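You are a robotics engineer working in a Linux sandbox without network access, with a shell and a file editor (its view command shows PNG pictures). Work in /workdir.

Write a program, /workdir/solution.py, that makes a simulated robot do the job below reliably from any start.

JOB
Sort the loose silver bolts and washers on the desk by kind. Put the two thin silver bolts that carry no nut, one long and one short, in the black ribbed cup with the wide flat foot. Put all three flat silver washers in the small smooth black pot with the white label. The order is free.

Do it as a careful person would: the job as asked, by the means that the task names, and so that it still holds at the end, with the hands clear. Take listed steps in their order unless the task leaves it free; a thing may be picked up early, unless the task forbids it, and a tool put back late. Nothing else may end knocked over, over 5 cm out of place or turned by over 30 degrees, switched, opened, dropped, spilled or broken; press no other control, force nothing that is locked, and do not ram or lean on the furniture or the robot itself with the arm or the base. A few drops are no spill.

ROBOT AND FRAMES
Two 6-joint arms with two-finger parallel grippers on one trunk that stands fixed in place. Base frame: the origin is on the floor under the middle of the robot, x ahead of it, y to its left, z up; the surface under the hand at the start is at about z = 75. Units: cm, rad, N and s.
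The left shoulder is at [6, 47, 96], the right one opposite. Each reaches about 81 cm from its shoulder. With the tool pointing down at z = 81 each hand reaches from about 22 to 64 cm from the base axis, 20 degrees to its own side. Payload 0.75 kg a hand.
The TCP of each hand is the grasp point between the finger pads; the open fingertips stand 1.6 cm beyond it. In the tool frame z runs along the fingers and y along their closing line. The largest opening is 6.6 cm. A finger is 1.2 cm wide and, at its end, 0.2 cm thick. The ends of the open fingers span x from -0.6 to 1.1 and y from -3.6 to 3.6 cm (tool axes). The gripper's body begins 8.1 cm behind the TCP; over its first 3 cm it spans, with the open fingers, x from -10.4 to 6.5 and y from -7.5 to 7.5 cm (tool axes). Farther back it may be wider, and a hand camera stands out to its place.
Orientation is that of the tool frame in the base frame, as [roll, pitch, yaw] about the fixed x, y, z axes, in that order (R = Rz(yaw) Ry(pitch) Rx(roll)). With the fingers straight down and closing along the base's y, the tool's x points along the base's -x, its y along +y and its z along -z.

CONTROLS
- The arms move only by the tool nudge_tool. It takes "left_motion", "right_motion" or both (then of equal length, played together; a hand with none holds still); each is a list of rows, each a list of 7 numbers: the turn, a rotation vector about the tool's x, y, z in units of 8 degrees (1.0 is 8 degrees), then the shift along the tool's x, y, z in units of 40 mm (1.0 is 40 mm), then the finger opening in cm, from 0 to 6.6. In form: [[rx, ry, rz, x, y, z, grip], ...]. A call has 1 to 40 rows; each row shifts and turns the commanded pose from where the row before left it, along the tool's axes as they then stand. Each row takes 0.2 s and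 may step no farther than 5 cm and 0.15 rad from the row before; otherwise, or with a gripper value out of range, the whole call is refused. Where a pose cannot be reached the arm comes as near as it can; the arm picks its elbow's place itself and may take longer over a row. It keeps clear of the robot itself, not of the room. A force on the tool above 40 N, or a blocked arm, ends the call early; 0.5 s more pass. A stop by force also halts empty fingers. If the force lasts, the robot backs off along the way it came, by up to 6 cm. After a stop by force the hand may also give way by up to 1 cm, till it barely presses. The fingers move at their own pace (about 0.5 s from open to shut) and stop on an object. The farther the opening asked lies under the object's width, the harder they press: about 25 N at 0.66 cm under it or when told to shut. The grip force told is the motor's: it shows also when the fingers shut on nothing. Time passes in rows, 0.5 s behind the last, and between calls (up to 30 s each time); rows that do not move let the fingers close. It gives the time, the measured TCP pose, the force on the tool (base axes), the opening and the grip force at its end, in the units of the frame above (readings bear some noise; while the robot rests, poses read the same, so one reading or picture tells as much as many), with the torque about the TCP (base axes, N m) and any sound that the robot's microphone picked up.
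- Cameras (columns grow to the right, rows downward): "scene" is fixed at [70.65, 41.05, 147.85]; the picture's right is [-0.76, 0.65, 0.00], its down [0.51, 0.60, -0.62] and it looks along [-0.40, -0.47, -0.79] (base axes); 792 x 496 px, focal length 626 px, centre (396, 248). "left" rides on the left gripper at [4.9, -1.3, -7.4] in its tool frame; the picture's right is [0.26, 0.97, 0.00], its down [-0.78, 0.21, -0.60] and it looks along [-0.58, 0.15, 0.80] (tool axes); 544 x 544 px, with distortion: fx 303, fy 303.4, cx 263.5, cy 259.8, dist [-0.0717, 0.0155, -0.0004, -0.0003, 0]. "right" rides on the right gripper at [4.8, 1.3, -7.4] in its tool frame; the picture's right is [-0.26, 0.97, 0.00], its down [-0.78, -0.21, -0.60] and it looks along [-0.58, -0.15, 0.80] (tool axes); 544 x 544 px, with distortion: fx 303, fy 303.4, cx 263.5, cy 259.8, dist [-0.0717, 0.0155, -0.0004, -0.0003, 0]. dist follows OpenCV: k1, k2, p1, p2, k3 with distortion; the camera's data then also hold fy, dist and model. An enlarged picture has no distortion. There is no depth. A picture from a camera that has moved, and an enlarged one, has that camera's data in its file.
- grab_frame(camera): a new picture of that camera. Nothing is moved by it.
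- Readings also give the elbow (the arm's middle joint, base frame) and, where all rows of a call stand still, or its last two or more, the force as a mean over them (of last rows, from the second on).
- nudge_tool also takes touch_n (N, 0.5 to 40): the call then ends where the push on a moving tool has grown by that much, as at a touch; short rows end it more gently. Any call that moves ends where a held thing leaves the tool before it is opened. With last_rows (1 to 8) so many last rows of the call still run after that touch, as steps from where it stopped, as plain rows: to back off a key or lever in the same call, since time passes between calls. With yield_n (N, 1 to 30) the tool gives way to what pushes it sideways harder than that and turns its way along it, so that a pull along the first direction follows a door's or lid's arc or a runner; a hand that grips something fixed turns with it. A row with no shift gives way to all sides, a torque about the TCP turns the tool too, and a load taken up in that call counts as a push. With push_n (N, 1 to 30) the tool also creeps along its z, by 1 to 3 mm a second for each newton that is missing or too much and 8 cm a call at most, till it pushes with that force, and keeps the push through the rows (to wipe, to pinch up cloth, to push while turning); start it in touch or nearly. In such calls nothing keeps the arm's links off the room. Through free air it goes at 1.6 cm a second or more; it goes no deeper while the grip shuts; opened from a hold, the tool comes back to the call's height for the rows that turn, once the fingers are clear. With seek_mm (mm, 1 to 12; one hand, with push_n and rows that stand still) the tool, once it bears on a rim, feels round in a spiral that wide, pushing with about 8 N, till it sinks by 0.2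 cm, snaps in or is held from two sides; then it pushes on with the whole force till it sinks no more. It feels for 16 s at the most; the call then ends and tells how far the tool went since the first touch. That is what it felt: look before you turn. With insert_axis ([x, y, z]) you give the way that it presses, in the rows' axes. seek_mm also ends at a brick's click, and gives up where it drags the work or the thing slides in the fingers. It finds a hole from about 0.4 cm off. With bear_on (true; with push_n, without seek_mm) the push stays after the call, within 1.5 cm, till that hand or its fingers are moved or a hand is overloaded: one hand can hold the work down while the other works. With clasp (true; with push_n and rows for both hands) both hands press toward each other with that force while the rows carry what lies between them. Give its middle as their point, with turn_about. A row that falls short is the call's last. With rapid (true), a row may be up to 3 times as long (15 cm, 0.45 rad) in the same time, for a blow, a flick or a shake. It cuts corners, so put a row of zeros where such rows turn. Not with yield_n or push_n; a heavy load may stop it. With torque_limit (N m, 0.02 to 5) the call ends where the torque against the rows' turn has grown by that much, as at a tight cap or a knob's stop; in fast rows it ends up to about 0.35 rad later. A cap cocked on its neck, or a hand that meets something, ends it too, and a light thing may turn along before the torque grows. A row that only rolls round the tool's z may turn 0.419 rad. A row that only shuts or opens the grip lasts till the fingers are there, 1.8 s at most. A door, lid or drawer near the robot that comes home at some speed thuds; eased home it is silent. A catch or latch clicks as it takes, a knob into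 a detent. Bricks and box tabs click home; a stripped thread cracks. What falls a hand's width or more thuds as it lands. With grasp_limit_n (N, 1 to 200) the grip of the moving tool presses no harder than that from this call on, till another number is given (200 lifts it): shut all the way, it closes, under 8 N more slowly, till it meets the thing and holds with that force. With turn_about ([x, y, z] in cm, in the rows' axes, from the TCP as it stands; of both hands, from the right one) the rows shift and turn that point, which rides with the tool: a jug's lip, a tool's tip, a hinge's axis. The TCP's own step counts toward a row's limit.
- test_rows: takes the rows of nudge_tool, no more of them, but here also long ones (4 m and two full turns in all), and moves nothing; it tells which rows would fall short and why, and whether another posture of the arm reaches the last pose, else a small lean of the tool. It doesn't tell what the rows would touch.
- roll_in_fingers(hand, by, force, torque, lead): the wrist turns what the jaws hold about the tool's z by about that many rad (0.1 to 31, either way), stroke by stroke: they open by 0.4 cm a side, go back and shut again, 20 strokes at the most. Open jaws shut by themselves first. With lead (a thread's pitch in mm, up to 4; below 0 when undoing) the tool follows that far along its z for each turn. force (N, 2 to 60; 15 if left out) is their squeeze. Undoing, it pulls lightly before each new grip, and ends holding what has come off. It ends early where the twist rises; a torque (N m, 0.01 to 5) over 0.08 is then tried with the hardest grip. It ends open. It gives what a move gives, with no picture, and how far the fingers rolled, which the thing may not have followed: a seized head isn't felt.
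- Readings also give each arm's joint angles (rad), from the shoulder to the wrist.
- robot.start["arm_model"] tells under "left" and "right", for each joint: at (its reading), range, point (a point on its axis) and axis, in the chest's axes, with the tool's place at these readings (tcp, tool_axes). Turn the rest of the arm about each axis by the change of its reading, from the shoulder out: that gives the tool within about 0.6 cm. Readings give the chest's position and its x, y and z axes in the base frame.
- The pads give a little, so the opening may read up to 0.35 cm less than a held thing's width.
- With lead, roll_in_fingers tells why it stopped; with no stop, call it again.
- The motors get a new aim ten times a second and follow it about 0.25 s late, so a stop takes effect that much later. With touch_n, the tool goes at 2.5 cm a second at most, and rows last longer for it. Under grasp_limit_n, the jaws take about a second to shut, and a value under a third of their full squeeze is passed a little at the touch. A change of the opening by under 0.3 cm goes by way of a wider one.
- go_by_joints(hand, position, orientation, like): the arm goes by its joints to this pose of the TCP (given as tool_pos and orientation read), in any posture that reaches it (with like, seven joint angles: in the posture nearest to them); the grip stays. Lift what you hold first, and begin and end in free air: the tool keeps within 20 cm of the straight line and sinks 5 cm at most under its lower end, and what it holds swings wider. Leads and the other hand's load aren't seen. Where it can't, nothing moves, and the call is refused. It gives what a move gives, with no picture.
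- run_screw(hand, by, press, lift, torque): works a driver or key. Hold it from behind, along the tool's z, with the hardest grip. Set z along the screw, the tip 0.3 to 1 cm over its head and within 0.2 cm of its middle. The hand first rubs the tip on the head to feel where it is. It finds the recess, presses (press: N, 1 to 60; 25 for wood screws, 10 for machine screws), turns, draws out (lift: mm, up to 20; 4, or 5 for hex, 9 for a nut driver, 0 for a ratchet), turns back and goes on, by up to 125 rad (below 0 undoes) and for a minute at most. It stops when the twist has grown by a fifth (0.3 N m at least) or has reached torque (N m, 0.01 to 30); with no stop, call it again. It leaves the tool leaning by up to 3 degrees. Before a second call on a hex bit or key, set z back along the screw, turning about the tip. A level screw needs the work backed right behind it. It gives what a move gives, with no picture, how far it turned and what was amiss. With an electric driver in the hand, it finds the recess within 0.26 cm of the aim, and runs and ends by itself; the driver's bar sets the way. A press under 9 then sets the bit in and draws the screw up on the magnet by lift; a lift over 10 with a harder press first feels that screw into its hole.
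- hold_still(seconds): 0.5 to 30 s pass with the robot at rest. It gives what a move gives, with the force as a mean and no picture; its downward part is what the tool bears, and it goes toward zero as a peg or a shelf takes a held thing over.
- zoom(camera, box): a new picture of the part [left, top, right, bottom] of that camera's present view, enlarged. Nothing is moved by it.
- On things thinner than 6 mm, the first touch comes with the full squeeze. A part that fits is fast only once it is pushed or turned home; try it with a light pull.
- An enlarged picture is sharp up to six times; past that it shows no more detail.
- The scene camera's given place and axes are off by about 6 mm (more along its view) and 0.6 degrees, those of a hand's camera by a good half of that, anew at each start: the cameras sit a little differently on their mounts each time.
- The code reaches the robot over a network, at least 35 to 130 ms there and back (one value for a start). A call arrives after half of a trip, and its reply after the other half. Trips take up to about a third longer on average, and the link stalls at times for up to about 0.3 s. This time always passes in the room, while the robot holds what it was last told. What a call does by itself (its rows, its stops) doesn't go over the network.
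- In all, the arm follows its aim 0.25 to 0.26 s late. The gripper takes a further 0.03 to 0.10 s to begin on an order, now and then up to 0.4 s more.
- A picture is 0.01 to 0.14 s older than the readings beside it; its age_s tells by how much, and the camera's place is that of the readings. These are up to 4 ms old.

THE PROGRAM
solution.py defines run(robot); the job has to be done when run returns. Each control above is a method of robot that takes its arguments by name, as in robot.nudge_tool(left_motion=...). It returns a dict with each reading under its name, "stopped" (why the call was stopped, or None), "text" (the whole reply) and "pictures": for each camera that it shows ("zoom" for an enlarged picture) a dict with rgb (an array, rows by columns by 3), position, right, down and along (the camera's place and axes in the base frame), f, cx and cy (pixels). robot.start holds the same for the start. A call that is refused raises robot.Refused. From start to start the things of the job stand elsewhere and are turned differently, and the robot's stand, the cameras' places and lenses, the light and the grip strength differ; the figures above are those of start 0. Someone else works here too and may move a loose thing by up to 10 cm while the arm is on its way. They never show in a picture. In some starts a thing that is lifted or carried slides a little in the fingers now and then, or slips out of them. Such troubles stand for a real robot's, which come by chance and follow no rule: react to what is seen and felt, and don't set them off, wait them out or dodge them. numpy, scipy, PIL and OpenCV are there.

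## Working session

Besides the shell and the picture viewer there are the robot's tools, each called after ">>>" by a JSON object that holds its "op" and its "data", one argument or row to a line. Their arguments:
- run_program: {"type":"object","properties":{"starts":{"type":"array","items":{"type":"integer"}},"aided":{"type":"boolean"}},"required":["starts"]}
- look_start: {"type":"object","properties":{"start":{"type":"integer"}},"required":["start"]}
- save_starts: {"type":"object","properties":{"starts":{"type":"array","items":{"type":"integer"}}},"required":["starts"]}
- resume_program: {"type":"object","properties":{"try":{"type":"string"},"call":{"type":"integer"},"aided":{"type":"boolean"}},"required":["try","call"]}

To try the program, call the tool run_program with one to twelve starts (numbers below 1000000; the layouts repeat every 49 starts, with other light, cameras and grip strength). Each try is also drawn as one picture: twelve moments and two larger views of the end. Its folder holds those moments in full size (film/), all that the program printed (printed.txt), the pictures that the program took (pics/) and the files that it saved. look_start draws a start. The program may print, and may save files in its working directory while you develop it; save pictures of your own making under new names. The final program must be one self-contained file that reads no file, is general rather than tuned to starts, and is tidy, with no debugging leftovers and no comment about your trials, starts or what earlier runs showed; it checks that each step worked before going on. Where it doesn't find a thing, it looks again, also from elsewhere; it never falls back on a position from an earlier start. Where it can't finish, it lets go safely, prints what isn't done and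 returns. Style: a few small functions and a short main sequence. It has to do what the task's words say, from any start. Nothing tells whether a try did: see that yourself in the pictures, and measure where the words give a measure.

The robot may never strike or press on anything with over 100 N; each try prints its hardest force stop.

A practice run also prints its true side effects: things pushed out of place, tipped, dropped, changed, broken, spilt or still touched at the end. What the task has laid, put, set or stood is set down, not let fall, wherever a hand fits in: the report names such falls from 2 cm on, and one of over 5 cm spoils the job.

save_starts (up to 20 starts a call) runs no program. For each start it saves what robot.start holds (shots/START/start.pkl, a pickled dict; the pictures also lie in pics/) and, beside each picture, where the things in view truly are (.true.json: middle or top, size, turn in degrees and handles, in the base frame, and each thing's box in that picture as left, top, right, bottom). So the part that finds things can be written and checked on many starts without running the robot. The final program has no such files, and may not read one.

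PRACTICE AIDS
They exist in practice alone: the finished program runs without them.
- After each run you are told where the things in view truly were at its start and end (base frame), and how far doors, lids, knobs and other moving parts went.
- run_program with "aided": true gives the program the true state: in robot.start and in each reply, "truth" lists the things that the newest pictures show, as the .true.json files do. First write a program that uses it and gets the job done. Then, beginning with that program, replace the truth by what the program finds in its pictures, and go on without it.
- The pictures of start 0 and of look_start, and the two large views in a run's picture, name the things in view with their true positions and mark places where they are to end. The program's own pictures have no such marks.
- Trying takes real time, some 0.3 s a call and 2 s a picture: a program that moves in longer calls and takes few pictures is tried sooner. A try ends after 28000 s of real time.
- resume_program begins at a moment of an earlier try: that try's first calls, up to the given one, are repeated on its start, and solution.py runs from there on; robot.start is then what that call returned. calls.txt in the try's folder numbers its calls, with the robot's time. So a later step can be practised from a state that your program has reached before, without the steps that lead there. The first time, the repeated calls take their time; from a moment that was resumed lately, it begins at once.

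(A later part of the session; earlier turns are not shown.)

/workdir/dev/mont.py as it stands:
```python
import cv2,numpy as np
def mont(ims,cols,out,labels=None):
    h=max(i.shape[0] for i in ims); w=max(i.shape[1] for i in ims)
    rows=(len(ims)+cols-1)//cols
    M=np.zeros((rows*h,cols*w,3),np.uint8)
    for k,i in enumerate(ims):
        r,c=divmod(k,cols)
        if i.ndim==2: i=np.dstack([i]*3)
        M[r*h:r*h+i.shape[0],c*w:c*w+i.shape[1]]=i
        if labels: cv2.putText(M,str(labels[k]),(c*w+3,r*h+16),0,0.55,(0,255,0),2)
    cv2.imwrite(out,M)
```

```bash
cd /workdir; ls -R runs/002_start0 | head -80; cut -c1-400 runs/002_start0/printed.txt; cat runs/002_start0/calls.txt | cut -c1-200 | head -30
```

```text
runs/002_start0:
calls.txt
film
film.png
log.pkl
pics
printed.txt
solution.py

runs/002_start0/film:
00_0s.png
01_6s.png
02_11s.png
03_11s.png
04_16s.png
05_22s.png
06_28s.png
07_32s.png
08_38s.png
09_38s.png
10_44s.png
11_45s.png

runs/002_start0/pics:
000_left.json
000_left.png
000_right.json
000_right.png
000_scene.json
000_scene.png
004_left.json
004_left.png
006_left.json
006_left.png
009_left.json
009_left.png
011_left.json
011_left.png
012_zoom.json
012_zoom.png
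013_zoom.json
013_zoom.png
014_zoom.json
014_zoom.png
015_zoom.json
015_zoom.png
020_left.json
020_left.png
021_zoom.json
021_zoom.png
023_left.json
023_left.png
043_left.json
043_left.png
044_scene.json
044_scene.png
['Refused', 'start']
--- zero
time_s: 1.0
left_tool_pos: [39.07, 14.84, 97.02]
left_orientation: [3.135, -0.007, -3.141]
left_wrist_force: [5.2, -5.3, 3.6]
left_mean force: [5.37, -4.85, 2.81]
left_wrist_torque: [0.14, 0.27, 0.02]
left_grip_width: 6.59
left_grip_force: 0.0
left_joint angles: [0.771, 0.382, 0.0, 1.344, 0.0, 1.428, 0.77]
left_elbow: [18.0, 35.39, 121.61]
right_tool_pos: [34.01, -9.81, 101.85]
right_orientation: [-3.133, -0.005, -3.14]
right_wrist_force: [4.5, 7.5, 5.1]
right_mean force: [5.08, 6.92, 4.22]
right_wrist_torque: [-0.2, 0.26, 0.02]
right_grip_width: 6.59
right_grip_force: 0.0
right_joint angles: [0.927, 0.384, 0.0, 1.178, -0.002, 1.59, 0.923]
right_elbow: [16.1, -33.61, 121.61]
left joints allow a turn about the tool's z of: [3.84, -2.269]
chest position: [-0.01, 0.01, 95.99]
chest axes: [[1.0, 0.0, 0.0], [0.0, 1.0, 0.0], [0.0, 0.0, 1.0]]
pics [] keys ['stopped', 'text', 'time_s', 'left_tool_pos', 'left_orientation', 'left_wrist_force', 'left_mean force', 'left_wrist_torque', 'left_grip_width', 'left_grip_force', 'left_joint angles', 'left_elbow', 'right_tool_pos', 'right_orientation', 'right_wrist_force', 'right_mean force', 'right_wrist_torque', 'right_grip_width', 'right_grip_force', 'right_joint angles', 'right_elbow', "left jo
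[39.06, 14.84, 97.01] [3.133, -0.007, -3.141] 2.0
4 [39.07, 14.83, 97.0] 4.0 0.1 4.0 3.2
2.4 [39.0, 14.89, 97.0] 2.4 0.0 2.4 4.5
1.0 [39.01, 14.89, 97.0] 1.0 0.0 1.0 5.8
0 [39.01, 14.88, 97.0] 0.0 19.6 0.0 7.1
--- grab
taken
pics ['left'] keys ['stopped', 'text', 'taken', 'truth', 'pictures']
--- zoom
3.94 times; it has an f, cx and cy of its own
pics ['zoom'] keys ['stopped', 'text', '3.94 times; it has an f, cx and cy of its own', 'truth', 'pictures']
{'position': array([ 34.32,  13.66, 104.44]), 'right': array([-0.2575,  0.9662,  0.0132]), 'down': array([0.7817, 0.2003, 0.5907]), 'along': array([ 0.5681,  0.1624, -0.8068]), 'f': 1192.5, 'cx': 253.6, 'cy': 518.9, 'age_s': 0.039, 'rgb': (544, 544, 3)}
--- zoom
4.00 times; it has an f, cx and cy of its own
pics ['zoom'] keys ['stopped', 'text', '4.00 times; it has an f, cx and cy of its own', 'truth', 'pictures']
{'position': array([ 70.65,  41.05, 147.85]), 'right': array([-0.7603,  0.6496,  0.    ]), 'down': array([ 0.5113,  0.5985, -0.6168]), 'along': array([-0.4006, -0.4689, -0.7872]), 'f': 2504.1, 'cx': 704.0, 'cy': -8.0, 'age_s': 0.028, 'rgb': (496, 792, 3)}
--- test
left hand would fall short: row 4, 5, 6, 7, 8, 9, 10 (row 4: the arm is stretched; short by 2.5 cm and 0.0 rad; no clear posture reaches the last pose from here)
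pics [] keys ['stopped', 'text', 'left hand would fall short', 'truth', 'pictures']
--- down
time_s: 9.3
left_tool_pos: [39.15, 14.74, 87.94]
left_orientation: [-3.138, 0.005, 3.141]
left_wrist_force: [0.9, -0.6, 5.4]
left_wrist_torque: [0.14, 0.28, 0.03]
left_grip_width: 3.0
left_grip_force: 0.1
left_joint angles: [0.771, 0.464, 0.0, 1.529, 0.0, 1.143, 0.77]
left_elbow: [19.4, 33.9, 120.19]
right_tool_pos: [33.99, -9.85, 101.87]
right_orientation: [-3.13, -0.005, -3.14]
right_wrist_force: [-0.6, -0.9, 0.2]
right_wrist_torque: [-0.15, 0.22, 0.01]
right_grip_width: 0.0
right_grip_force: 19.9
right_joint angles: [0.927, 0.384, 0.0, 1.176, -0.002, 1.593, 0.923]
right_elbow: [16.1, -33.61, 121.61]
left joints allow a turn about the tool's z of: [3.84, -2.269]
chest position: [-0.01, 0.01, 95.99]
chest axes: [[1.0, 0.0, 0.0], [0.0, 1.0, 0.0], [0.0, 0.0, 1.0]]
pics [] keys ['stopped', 'text', 'time_s', 'left_tool_pos', 'left_orientation', 'left_wrist_force', 'left_wrist_torque', 'left_grip_width', 'left_grip_force', 'left_joint angles', 'left_elbow', 'right_tool_pos', 'right_orientation', 'right_wrist_force', 'right_wrist_torque', 'right_grip_width', 'right_grip_force', 'right_joint angles', 'right_elbow', "left joints allow a turn about the tool's z of
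--- hold
time_s: 10.9
left_tool_pos: [39.14, 14.74, 87.85]
left_orientation: [-3.138, 0.005, 3.141]
left_wrist_force: [0.5, -1.1, 5.8]
left_mean force: [0.77, -1.42, 5.67]
left_wrist_torque: [0.18, 0.32, 0.05]
left_grip_width: 3.0
left_grip_force: 0.0
left_joint angles: [0.771, 0.464, 0.0, 1.529, 0.0, 1.141, 0.77]
left_elbow: [19.49, 33.9, 120.11]
right_tool_pos: [33.99, -9.85, 101.87]
right_orientation: [-3.13, -0.005, -3.14]
right_wrist_force: [-1.0, -0.9, -0.1]
right_mean force: [-0.27, -0.75, 0.33]
right_wrist_torque: [-0.1, 0.15, 0.02]
right_grip_width: 0.0
right_grip_force: 19.7
right_joint angles: [0.927, 0.384, 0.0, 1.176, -0.002, 1.593, 0.923]
right_elbow: [16.1, -33.61, 121.61]
chest position: [-0.01, 0.01, 95.99]
chest axes: [[1.0, 0.0, 0.0], [0.0, 1.0, 0.0], [0.0, 0.0, 1.0]]
pics [] keys ['stopped', 'text', 'time_s', 'left_tool_pos', 'left_orientation', 'left_wrist_force', 'left_mean force', 'left_wrist_torque', 'left_grip_width', 'left_grip_force', 'left_joint angles', 'left_elbow', 'right_tool_pos', 'right_orientation', 'right_wrist_force', 'right_mean force', 'right_wrist_torque', 'right_grip_width', 'right_grip_force', 'right_joint angles', 'right_elbow', 'chest p
{'position': array([34.33, 13.61, 95.23]), 'right': array([-0.2569,  0.9665, -0.0036]), 'down': array([0.7733, 0.2079, 0.599 ]), 'along': array([ 0.5795,  0.1511, -0.8007]), 'f': 278.1, 'cx': 262.9, 'cy': 258.9, 'age_s': 0.028, 'rgb': (544, 544, 3)}
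[39.19, 14.71, 79.97] [-3.138, 0.005, 3.14] [1.6, -1.6, 5.2]
0 78.83 [39.19, 14.7, 79.71] [-3.138, 0.005, 3.14] [0.6, -1.6, 5.2] [0.771, 0.604, 0.0, 1.595, 0.0, 0.937, 0.77] None
1 78.63 [39.21, 14.71, 79.45] [-3.138, 0.005, 3.14] [1.3, -1.3, 5.3] [0.771, 0.609, 0.0, 1.597, 0.0, 0.93, 0.77] None
2 78.43 [39.2, 14.71, 79.28] [-3.138, 0.005, 3.14] [1.7, -1.7, 5.5] [0.771, 0.611, 0.0, 1.599, 0.0, 0.927, 0.77] None
3 78.23 [39.19, 14.72, 79.07] [-3.138, 0.005, 3.14] [1.7, -0.7, 5.5] [0.771, 0.616, 0.0, 1.599, 0.0, 0.922, 0.771] None
4 78.03 [39.17, 14.7, 78.88] [-3.138, 0.005, 3.14] [1.3, -1.5, 5.5] [0.771, 0.62, 0.0, 1.6, 0.0, 0.916, 0.771] None
5 77.83 [39.16, 14.73, 78.59] [-3.138, 0.005, 3.14] [1.7, -1.4, 6.4] [0.773, 0.625, 0.0, 1.602, -0.002, 0.911, 0.771] None
6 77.63 [39.12, 14.77, 78.37] [-3.141, 0.002, 3.14] [-2.0, 1.4, 5.6] [0.771, 0.63, 0.0, 1.602, -0.002, 0.909, 0.771] None
7 77.43 [39.12, 14.77, 78.14] [-3.141, 0.002, 3.14] [-2.6, 2.4, 5.8] [0.771, 0.634, 0.0, 1.602, -0.002, 0.904, 0.771] None
8 77.23 [39.2, 14.72, 78.1] [-3.138, 0.005, 3.14] [1.5, -1.7, 5.6] [0.771, 0.635, 0.0, 1.602, -0.002, 0.899, 0.771] None
9 77.03 [39.11, 14.81, 77.78] [-3.141, 0.002, 3.14] [-1.9, 2.3, 5.8] [0.771, 0.641, 0.0, 1.604, -0.002, 0.897, 0.771] None
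10 76.83 [39.17, 14.74, 77.62] [-3.14, 0.006, 3.14] [0.2, -0.6, 4.7] [0.771, 0.646, 0.0, 1.604, -0.002, 0.888, 0.771] None
11 76.63 [39.14, 14.76, 77.38] [-3.14, 0.004, 3.14] [0.2, -0.4, 5.9] [0.771, 0.649, 0.0, 1.604, -0.002, 0.885, 0.771] None
12 76.43 [39.13, 14.78, 77.19] [-3.14, 0.004, 3.14] [1.0, -0.5, 5.6] [0.771, 0.653, 0.0, 1.604, -0.002, 0.88, 0.771] None
13 76.23 [39.14, 14.79, 76.99] [-3.14, 0.004, 3.14] [-0.9, 0.9, 5.0] [0.771, 0.658, 0.0, 1.606, -0.002, 0.876, 0.771] None
14 76.03 [39.11, 14.76, 76.79] [-3.14, 0.004, -3.141] [-0.8, 1.5, 5.6] [0.771, 0.661, 0.0, 1.606, -0.002, 0.873, 0.773] None
15 75.83 [39.12, 14.78, 76.75] [-3.14, 0.004, -3.141] [-6.4, 5.6, 8.7] [0.773, 0.663, 0.0, 1.606, -0.002, 0.871, 0.773] None
0 [39.12, 14.77, 76.76] [-3.14, 0.004, -3.141] [-4.6, 5.7, 7.0] [0.773, 0.663, 0.0, 1.606, -0.002, 0.871, 0.773] None
1 [39.12, 14.77, 76.76] [3.141, 0.004, -3.141] [1.7, -1.0, 3.9] [0.773, 0.663, 0.0, 1.606, -0.002, 0.871, 0.773] None
2 [39.12, 14.79, 76.77] [3.141, 0.004, -3.141] [3.1, -1.3, 1.4] [0.773, 0.663, 0.0, 1.606, -0.002, 0.873, 0.773] None
3 [38.99, 14.91, 76.78] [3.136, -0.003, -3.141] [-0.1, 0.0, 0.0] [0.771, 0.663, 0.0, 1.606, -0.002, 0.881, 0.773] None
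4 [38.94, 15.01, 76.79] [3.133, -0.007, 3.141] [-2.2, 1.8, -1.1] [0.771, 0.661, 0.0, 1.606, -0.002, 0.887, 0.773] None
5 [38.94, 15.01, 76.79] [3.131, -0.007, 3.141] [4.5, -4.5, -2.8] [0.771, 0.661, 0.0, 1.606, -0.002, 0.887, 0.773] None
6 [38.83, 15.08, 76.79] [3.128, -0.011, 3.141] [4.4, -5.5, -4.7] [0.771, 0.661, 0.0, 1.606, -0.002, 0.892, 0.773] None
7 [38.79, 15.16, 76.8] [3.126, -0.014, -3.141] [0.8, -0.8, -6.0] [0.771, 0.661, 0.0, 1.606, -0.002, 0.897, 0.773] None
8 [38.74, 15.22, 76.84] [3.123, -0.017, -3.142] [3.4, -3.5, -6.3] [0.771, 0.661, 0.0, 1.606, -0.002, 0.902, 0.773] None
9 [38.7, 15.27, 76.87] [3.119, -0.019, -3.142] [6.1, -6.0, -6.7] [0.771, 0.66, 0.0, 1.606, -0.002, 0.906, 0.773] None
1 1.0 s nudge_tool
2 2.0 s nudge_tool
3 3.2 s nudge_tool
4 3.3 s grab_frame
5 4.5 s nudge_tool
6 4.6 s grab_frame
7 5.8 s nudge_tool
8 5.9 s grab_frame
9 7.1 s nudge_tool
10 7.2 s grab_frame
11 7.3 s zoom
12 7.4 s zoom
13 7.5 s zoom
14 7.6 s zoom
15 7.8 s test_rows
16 9.3 s nudge_tool
17 10.9 s hold_still
18 11.0 s grab_frame
19 11.1 s zoom
20 12.5 s nudge_tool
21 12.6 s grab_frame
22 13.8 s nudge_tool
23 15.0 s nudge_tool
24 16.2 s nudge_tool
25 17.4 s nudge_tool
26 18.6 s nudge_tool
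27 19.8 s nudge_tool
28 20.9 s nudge_tool
29 22.1 s nudge_tool
30 23.3 s nudge_tool
```

View /workdir/runs/002_start0/film.png

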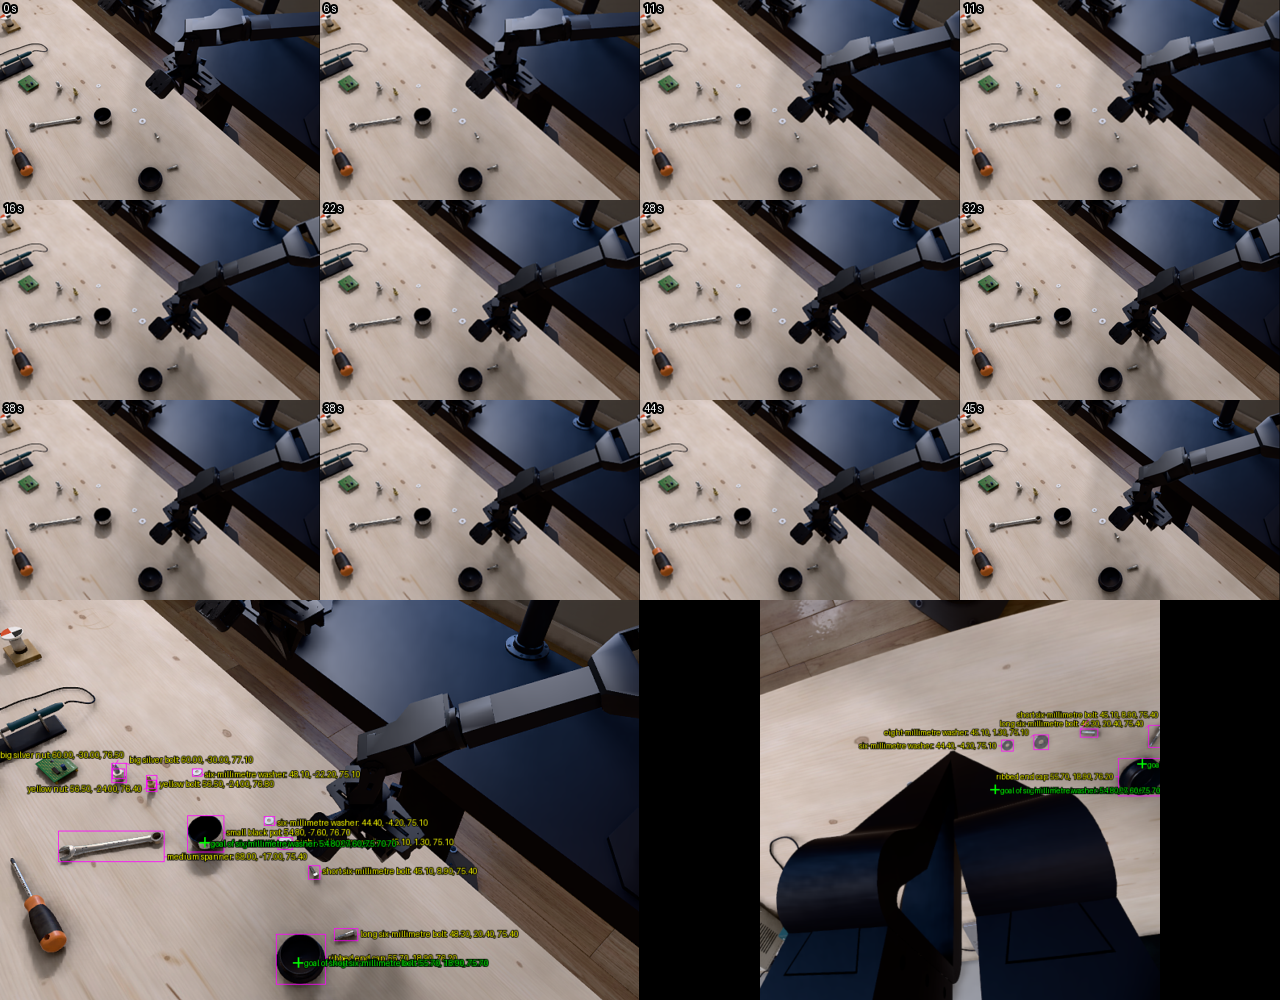

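```bash
cd /workdir; python3 -c "
import sys;sys.path.insert(0,'dev')
from mont import *
p='runs/002_start0/pics/'
n=['000_left','004_left','006_left','009_left','011_left','012_zoom','020_left','021_zoom','043_left']
mont([cv2.imread(p+k+'.png') for k in n],3,'dev/a.png',n)
n=['013_zoom','014_zoom','015_zoom','044_scene']
mont([cv2.imread(p+k+'.png') for k in n],2,'dev/b.png',n)
"
```

```text
(no output)
```

View /workdir/dev/a.png

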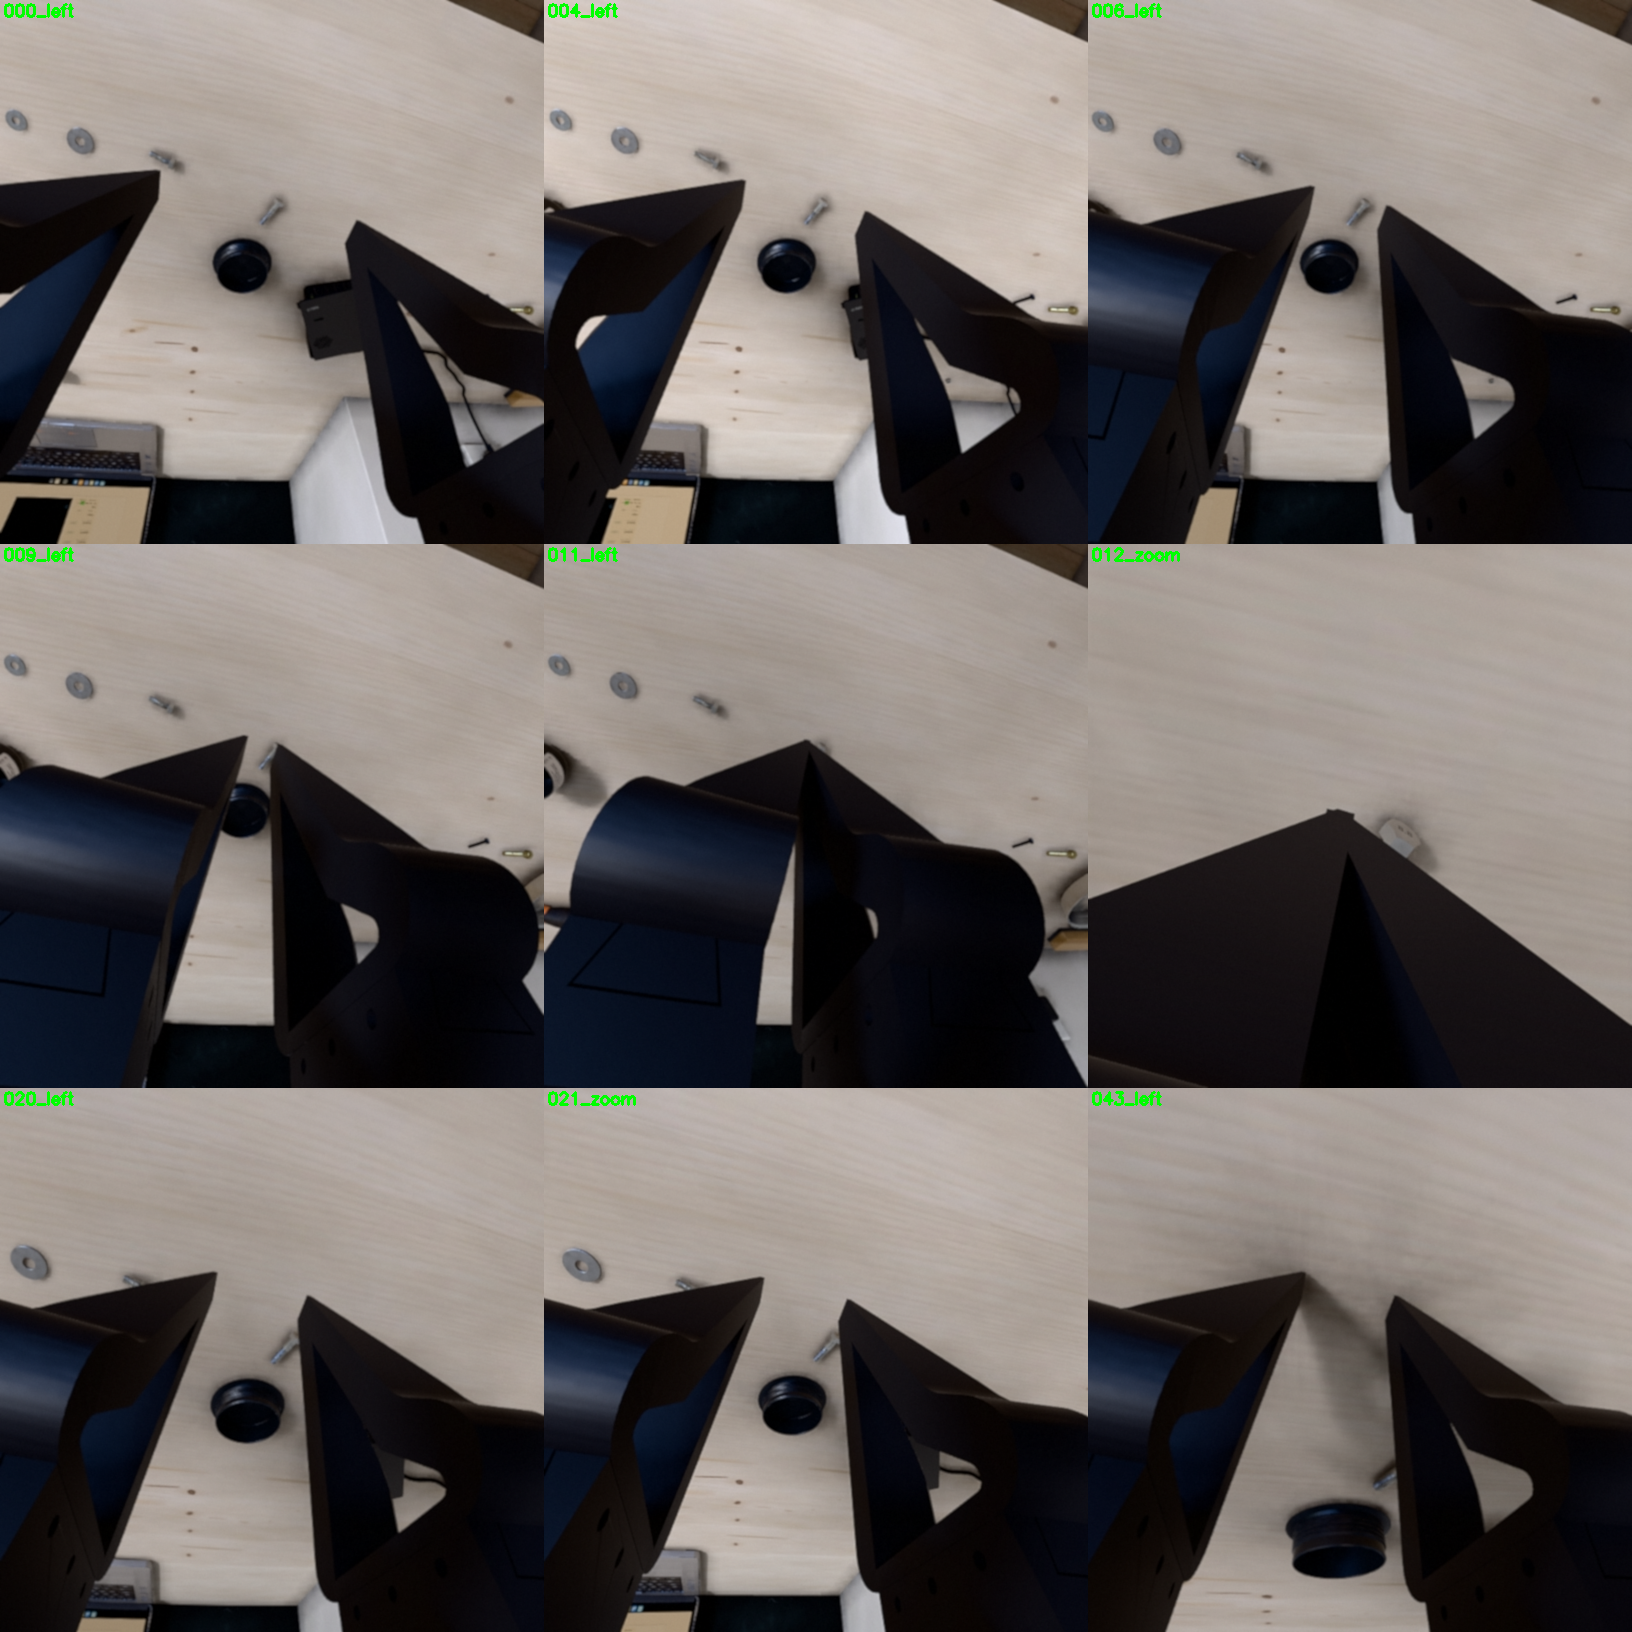

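View /workdir/dev/b.png

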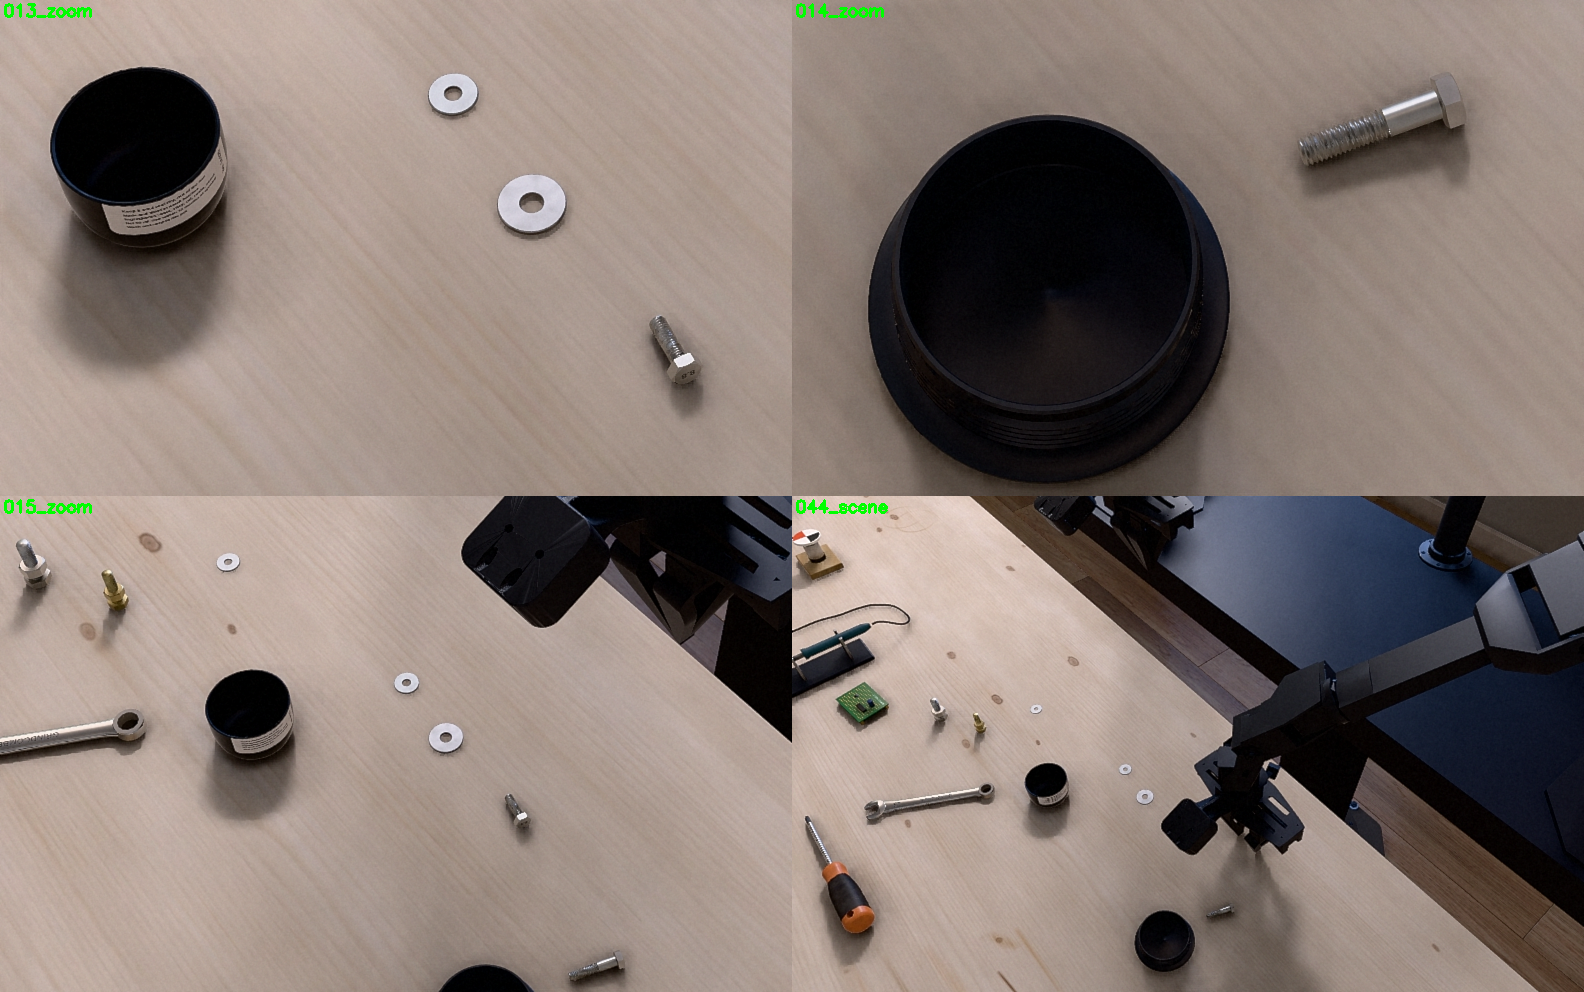

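```bash
cd /workdir; cat > dev/pnp.py <<'E'
import json,pickle,numpy as np,cv2
from scipy.spatial.transform import Rotation as Rot
from scipy.optimize import least_squares
np.set_printoptions(precision=2,suppress=True,linewidth=200)
def KD(p):
    return np.array([[p['f'],0,p['cx']],[0,p.get('fy',p['f']),p['cy']],[0,0,1.]]),np.array(p.get('dist',np.zeros(5)),float)
def proj(p,R,t,X):
    K,D=KD(p); Xc=(X-t)@R
    return cv2.projectPoints(Xc.reshape(-1,1,3),np.zeros(3),np.zeros(3),K,D)[0].reshape(-1,2)
def corners(t):
    s=np.array(t['size'])/2
    c=np.array([[a,b,c] for a in(-1,1) for b in(-1,1) for c in(-1,1)])*s
    return Rot.from_euler('z',t['yaw'],degrees=True).apply(c)+t['centre']
def pnp(p,things):
    R0=np.array([p['right'],p['down'],p['along']]).T; t0=np.array(p['position'])
    X=[];U=[];W=[]
    for t in things:
        if 'box' not in t: continue
        b=t['box']
        if min(b)<0 or max(b)>544: continue
        n=t['name']
        w=1 if 'washer' in n or 'nut' in n else 0.5 if 'six-millimetre bolt' in n else 0.25 if ('pot' in n or 'cap' in n) else 0
        if w==0: continue
        c=np.array(t['centre'],float)
        if 'cap' in n: c[2]-=0.35
        X.append(c);U.append([(b[0]+b[2])/2,(b[1]+b[3])/2]);W.append(w)
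    X=np.array(X);U=np.array(U);W=np.array(W)
    if len(X)<4: return None
    def res(v):
        R=Rot.from_rotvec(v[:3]).as_matrix()@R0
        return np.r_[((proj(p,R,t0+v[3:],X)-U)*W[:,None]).ravel(),v[3:]*0.2]
    s=least_squares(res,np.zeros(6))
    return s.x,np.sqrt(np.mean(s.fun**2)),len(X)
if __name__=='__main__':
  for h in('left','right'):
    for k in range(20):
        d=pickle.load(open(f'shots/{k}/start.pkl','rb'))
        p=d['pictures'][h]
        r=pnp(p,json.load(open(f'shots/{k}/pics/000_{h}.true.json'))['things'])
        if r is None: continue
        v,e,n=r
        tcp=np.array(d[h+'_tool_pos']); tt=p['position']+v[3:]+Rot.from_rotvec(v[:3]).apply(tcp-p['position'])
        print(h,k,np.degrees(v[:3]),'cam',v[3:],'tcp',tt-tcp,round(e,2),n)
E
python3 dev/pnp.py; python3 -c "
import sys;sys.path.insert(0,'dev')
from mont import *
mont([cv2.imread(f'shots/{k}/pics/000_right.png')[:400] for k in range(1,13)],3,'dev/a.png',list(range(1,13)))
"
```

```text
left 0 [ 2.1  -1.01 -0.91] cam [-0.69  0.98 -0.69] tcp [-0.54  1.18 -0.56] 0.3 5
left 1 [ 2.48 -1.45 -0.87] cam [-1.07  0.38 -0.11] tcp [-0.86  0.63  0.09] 0.39 4
left 3 [-4.98 -8.77  2.22] cam [-4.8  -1.43 -2.45] tcp [-3.75 -1.84 -1.73] 0.59 4
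left 5 [-1.66  0.45 -4.69] cam [0.07 0.54 0.82] tcp [ 0.11 -0.09  0.74] 0.15 5
left 9 [-1.13 -0.14 -0.13] cam [-0.54 -0.45 -0.13] tcp [-0.52 -0.61 -0.14] 0.54 4
left 10 [ 3.4   2.29 -4.37] cam [0.8  0.53 0.51] tcp [0.61 0.63 0.41] 0.18 4
left 11 [-5.39  0.49 -2.13] cam [-0.93  1.06 -0.44] tcp [-0.96  0.18 -0.57] 0.28 5
left 13 [-2.01 -1.2  -0.17] cam [-1.88  0.95  0.25] tcp [-1.72  0.68  0.31] 0.24 4
left 14 [-1.18  5.21 -3.52] cam [1.95 1.02 0.98] tcp [1.32 0.59 0.56] 0.31 4
left 17 [-7.02 -1.3  -1.14] cam [-1.45  1.43 -0.54] tcp [-1.26  0.42 -0.55] 1.31 5
left 18 [ 1.55 -2.04 -0.2 ] cam [-0.26 -0.41 -0.72] tcp [ 0.01 -0.23 -0.5 ] 0.35 5
right 0 [0.74 3.81 0.56] cam [ 0.27 -0.53  0.63] tcp [-0.22 -0.39  0.31] 0.2 6
right 1 [-1.63 -3.2   5.15] cam [ 0.58  1.05 -0.02] tcp [1.1 1.3 0.3] 0.11 5
right 2 [-0.4  -2.89 -0.21] cam [-0.89  0.23 -0.65] tcp [-0.53  0.16 -0.39] 1.4 7
right 3 [-1.97  3.56  1.06] cam [ 2.5  -0.31  0.15] tcp [ 2.06 -0.48 -0.09] 0.25 4
right 4 [ 2.41  3.28 -3.88] cam [ 0.09 -0.32  0.53] tcp [-0.44 -0.31  0.21] 0.22 6
right 5 [-0.91 -0.75 -2.07] cam [0.19 0.41 0.1 ] tcp [0.23 0.12 0.19] 0.43 6
right 6 [ 0.96  1.94 -3.43] cam [0.97 1.03 0.88] tcp [0.63 0.88 0.7 ] 0.12 5
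right 7 [ 1.66 -4.17 -1.65] cam [-1.61  0.42 -0.75] tcp [-1.12  0.48 -0.42] 0.26 5
right 8 [-5.5  -0.67  2.61] cam [ 1.17  1.2  -0.66] tcp [ 1.33  0.72 -0.44] 1.27 5
right 9 [-6.46  0.2  -2.67] cam [ 1.43  0.38 -0.35] tcp [ 1.32 -0.67 -0.16] 0.22 7
right 10 [-2.   -1.63  3.83] cam [ 0.73  0.8  -0.17] tcp [1.03 0.88 0.01] 0.96 9
right 11 [ 0.08 -2.02 -3.7 ] cam [-0.38  0.   -0.14] tcp [-0.22 -0.3   0.03] 0.5 7
right 12 [ 0.68 -0.96 -1.85] cam [0.04 0.93 0.29] tcp [0.12 0.86 0.35] 1.01 7
right 13 [ 2.87  1.14 -0.17] cam [-0.09 -0.05  1.34] tcp [-0.24  0.31  1.18] 0.31 6
right 14 [-0.4   1.89 -0.65] cam [ 0.3  -0.71  0.22] tcp [ 0.04 -0.82  0.08] 0.23 8
right 16 [-1.04 -0.49  2.45] cam [ 1.07  0.35 -0.68] tcp [ 1.19  0.43 -0.61] 0.27 5
right 17 [-2.21  0.92 -1.53] cam [1.24 1.29 0.49] tcp [1.08 0.88 0.48] 0.16 5
right 18 [2.72 0.41 1.89] cam [-0.89 -2.16 -0.31] tcp [-0.91 -1.64 -0.4 ] 1.54 6
right 19 [-0.6   2.89  0.59] cam [ 0.6  -0.74  0.44] tcp [ 0.23 -0.77  0.23] 0.32 6
```

View /workdir/dev/a.png

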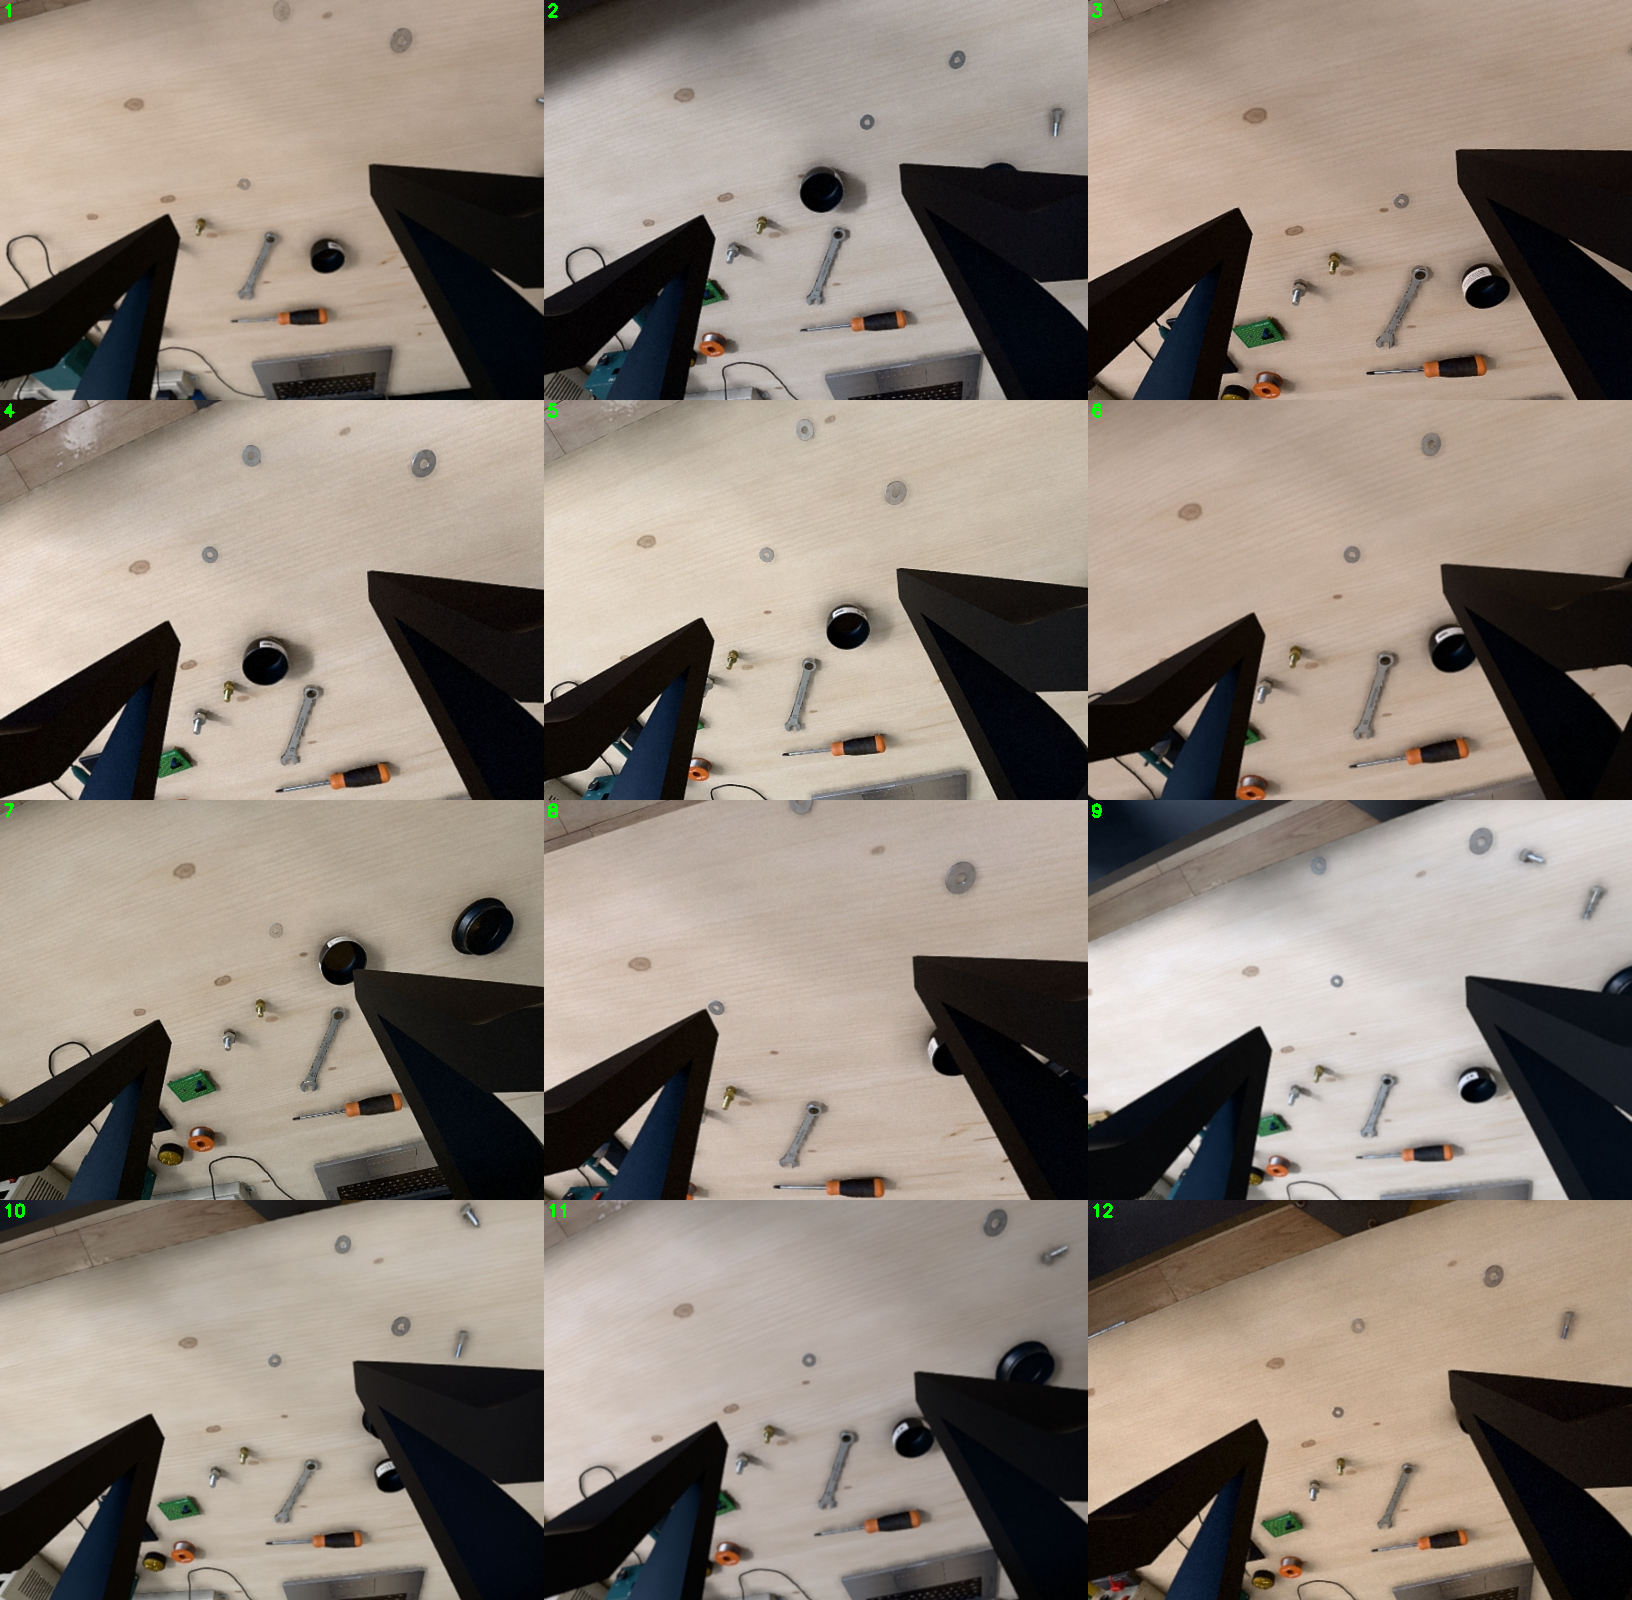

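```bash
cd /workdir; cat > dev/base0.py <<'E'
import numpy as np, pickle, time, cv2
from scipy.spatial.transform import Rotation as Rot
np.set_printoptions(precision=2,suppress=True,linewidth=200)
DESK=75.0
DOWN=np.diag([-1.,1,-1])
TIP=np.array([0.25,0,1.6])
LOG=[]
def turn(v): return Rot.from_rotvec(v).as_matrix()
def rotvec(R): return Rot.from_matrix(R).as_rotvec()
class Arm:
    def __init__(s,robot,side):
        s.robot,s.side=robot,side
        s.shoulder=np.array(robot.start['arm_model'][side]['point'][1])+robot.start['chest position']
        s.note(robot.start); s.cp,s.cR=s.p.copy(),s.R.copy(); s.grip=6.6
    def note(s,r):
        s.r=r
        s.R=Rot.from_euler('xyz',r[s.side+'_orientation']).as_matrix(); s.p=np.array(r[s.side+'_tool_pos'])
    def move(s,tip,R,grip=None,step=2.5,settle=1,**kw):
        if grip is not None: s.grip=grip
        p=np.array(tip,float)-R@TIP
        w=rotvec(s.cR.T@R)
        n=int(max(1,np.ceil(np.linalg.norm(p-s.cp)/step),np.ceil(np.linalg.norm(w)/0.12)))
        rows=[]
        for i in range(n):
            Ri=s.cR@turn(w*i/n)
            rows.append([*(np.degrees(w)/n/8),*(Ri.T@(p-s.cp)/n/4),s.grip])
        rows+=[[0]*6+[s.grip]]*settle
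        r=s.robot.nudge_tool(**{s.side+'_motion':[[float(x) for x in q] for q in rows]},**kw)
        s.cp,s.cR=p,R; s.note(r)
        print(s.side,'cmd',p,'lag',s.p-p,np.degrees(rotvec(s.R@R.T)),'F',r[s.side+'_wrist_force'],r[s.side+'_joint angles'],r['stopped'],[k for k in r if not k.startswith(('left','right','chest','time','text','stopped','truth','pictures'))])
        return r
    def posture(s,tip,heading=None):
        d=np.array(tip)-s.shoulder; rad=np.arctan2(d[1],d[0])
        if heading is None: heading=rad
        for lean in np.radians(np.arange(0,70,0.5)):
            R=turn(np.array([np.sin(rad),-np.cos(rad),0])*lean)@turn([0,0,heading])@DOWN
            if np.linalg.norm(d-R@(TIP+[0,0,20]))<58.5: break
        return R
    def pic(s,tag,box=None):
        if box is None: r=s.robot.grab_frame(camera=s.side); p=r['pictures'][s.side]
        else: r=s.robot.zoom(camera=s.side,box=box); p=r['pictures']['zoom']
        LOG.append(dict(tag=tag,cam=s.side,box=box,pic=p,truth=r.get('truth'),p=s.p,R=s.R,r={k:v for k,v in s.r.items() if k not in('truth','text','pictures')}))
        return p
def spic(robot,tag,box=None):
    if box is None: r=robot.grab_frame(camera='scene'); p=r['pictures']['scene']
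    else: r=robot.zoom(camera='scene',box=[int(b) for b in box]); p=r['pictures']['zoom']
    LOG.append(dict(tag=tag,cam='scene',box=box,pic=p,truth=r.get('truth')))
    return p
def sproj(p,X):
    d=np.array(X)-p['position']; z=d@p['along']
    return np.array([p['cx']+p['f']*(d@p['right'])/z,p['cy']+p['f']*(d@p['down'])/z])
def sbox(p,X,k):
    u,v=sproj(p,X); w,h=792/k,496/k
    l=np.clip(u-w/2,0,792-w); t=np.clip(v-h/2,0,496-h)
    return [l,t,l+w,t+h]
E
cat dev/base0.py > solution.py; cat >> solution.py <<'E'
def run(robot):
    L,R=Arm(robot,'left'),Arm(robot,'right')
    T=robot.start['truth']
    if isinstance(T,dict): T=T['things']
    for a,sg in((L,1),(R,-1)):
        a.pic('tips',[126,90,398,362])
        a.move([17,20*sg,102],turn([0,0,-sg*0.5])@DOWN)
    S=spic(robot,'full')
    for j in range(3):
        for i in range(3): spic(robot,'tile',[i*264,j*165,i*264+264,j*165+165])
    for t in T:
        n=t['name']
        if 'washer' in n or 'six-millimetre bolt' in n or 'pot' in n or 'cap' in n: spic(robot,'obj '+n,sbox(S,t['centre'],5))
    for a,sg,names in((R,-1,('washer','black pot')),(L,1,('six-millimetre bolt','cap'))):
        a.move([32,20*sg,98],turn([0,0,-sg*0.7])@DOWN)
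        for nm in names:
            for t in T:
                if nm not in t['name']: continue
                c=np.array([*t['centre'][:2],DESK])
                hd=None
                if 'bolt' in nm:
                    hd=(np.radians(t['yaw'])+0.6+np.pi/2)%np.pi-np.pi/2-0.6
                Rg=a.posture(c+[0,0,2],hd)
                a.move(c+[0,0,10],a.posture(c+[0,0,10],hd),3.4 if nm==names[0] else 1.8 if sg<0 else 0.6,settle=2)
                a.pic('h10 '+t['name'])
                h=2.5 if nm==names[0] else 5.5
                a.move(c+[0,0,h],Rg,settle=2)
                a.pic('low '+t['name'])
                a.pic('lowz '+t['name'],[126,20,398,292])
                a.move(c+[0,0,10],a.posture(c+[0,0,10],hd))
        a.move([32,20*sg,98],turn([0,0,-sg*0.7])@DOWN)
        a.move([17,20*sg,102],turn([0,0,-sg*0.5])@DOWN)
    pickle.dump(LOG,open('log.pkl','wb'))
E
```

```text
(no output)
```

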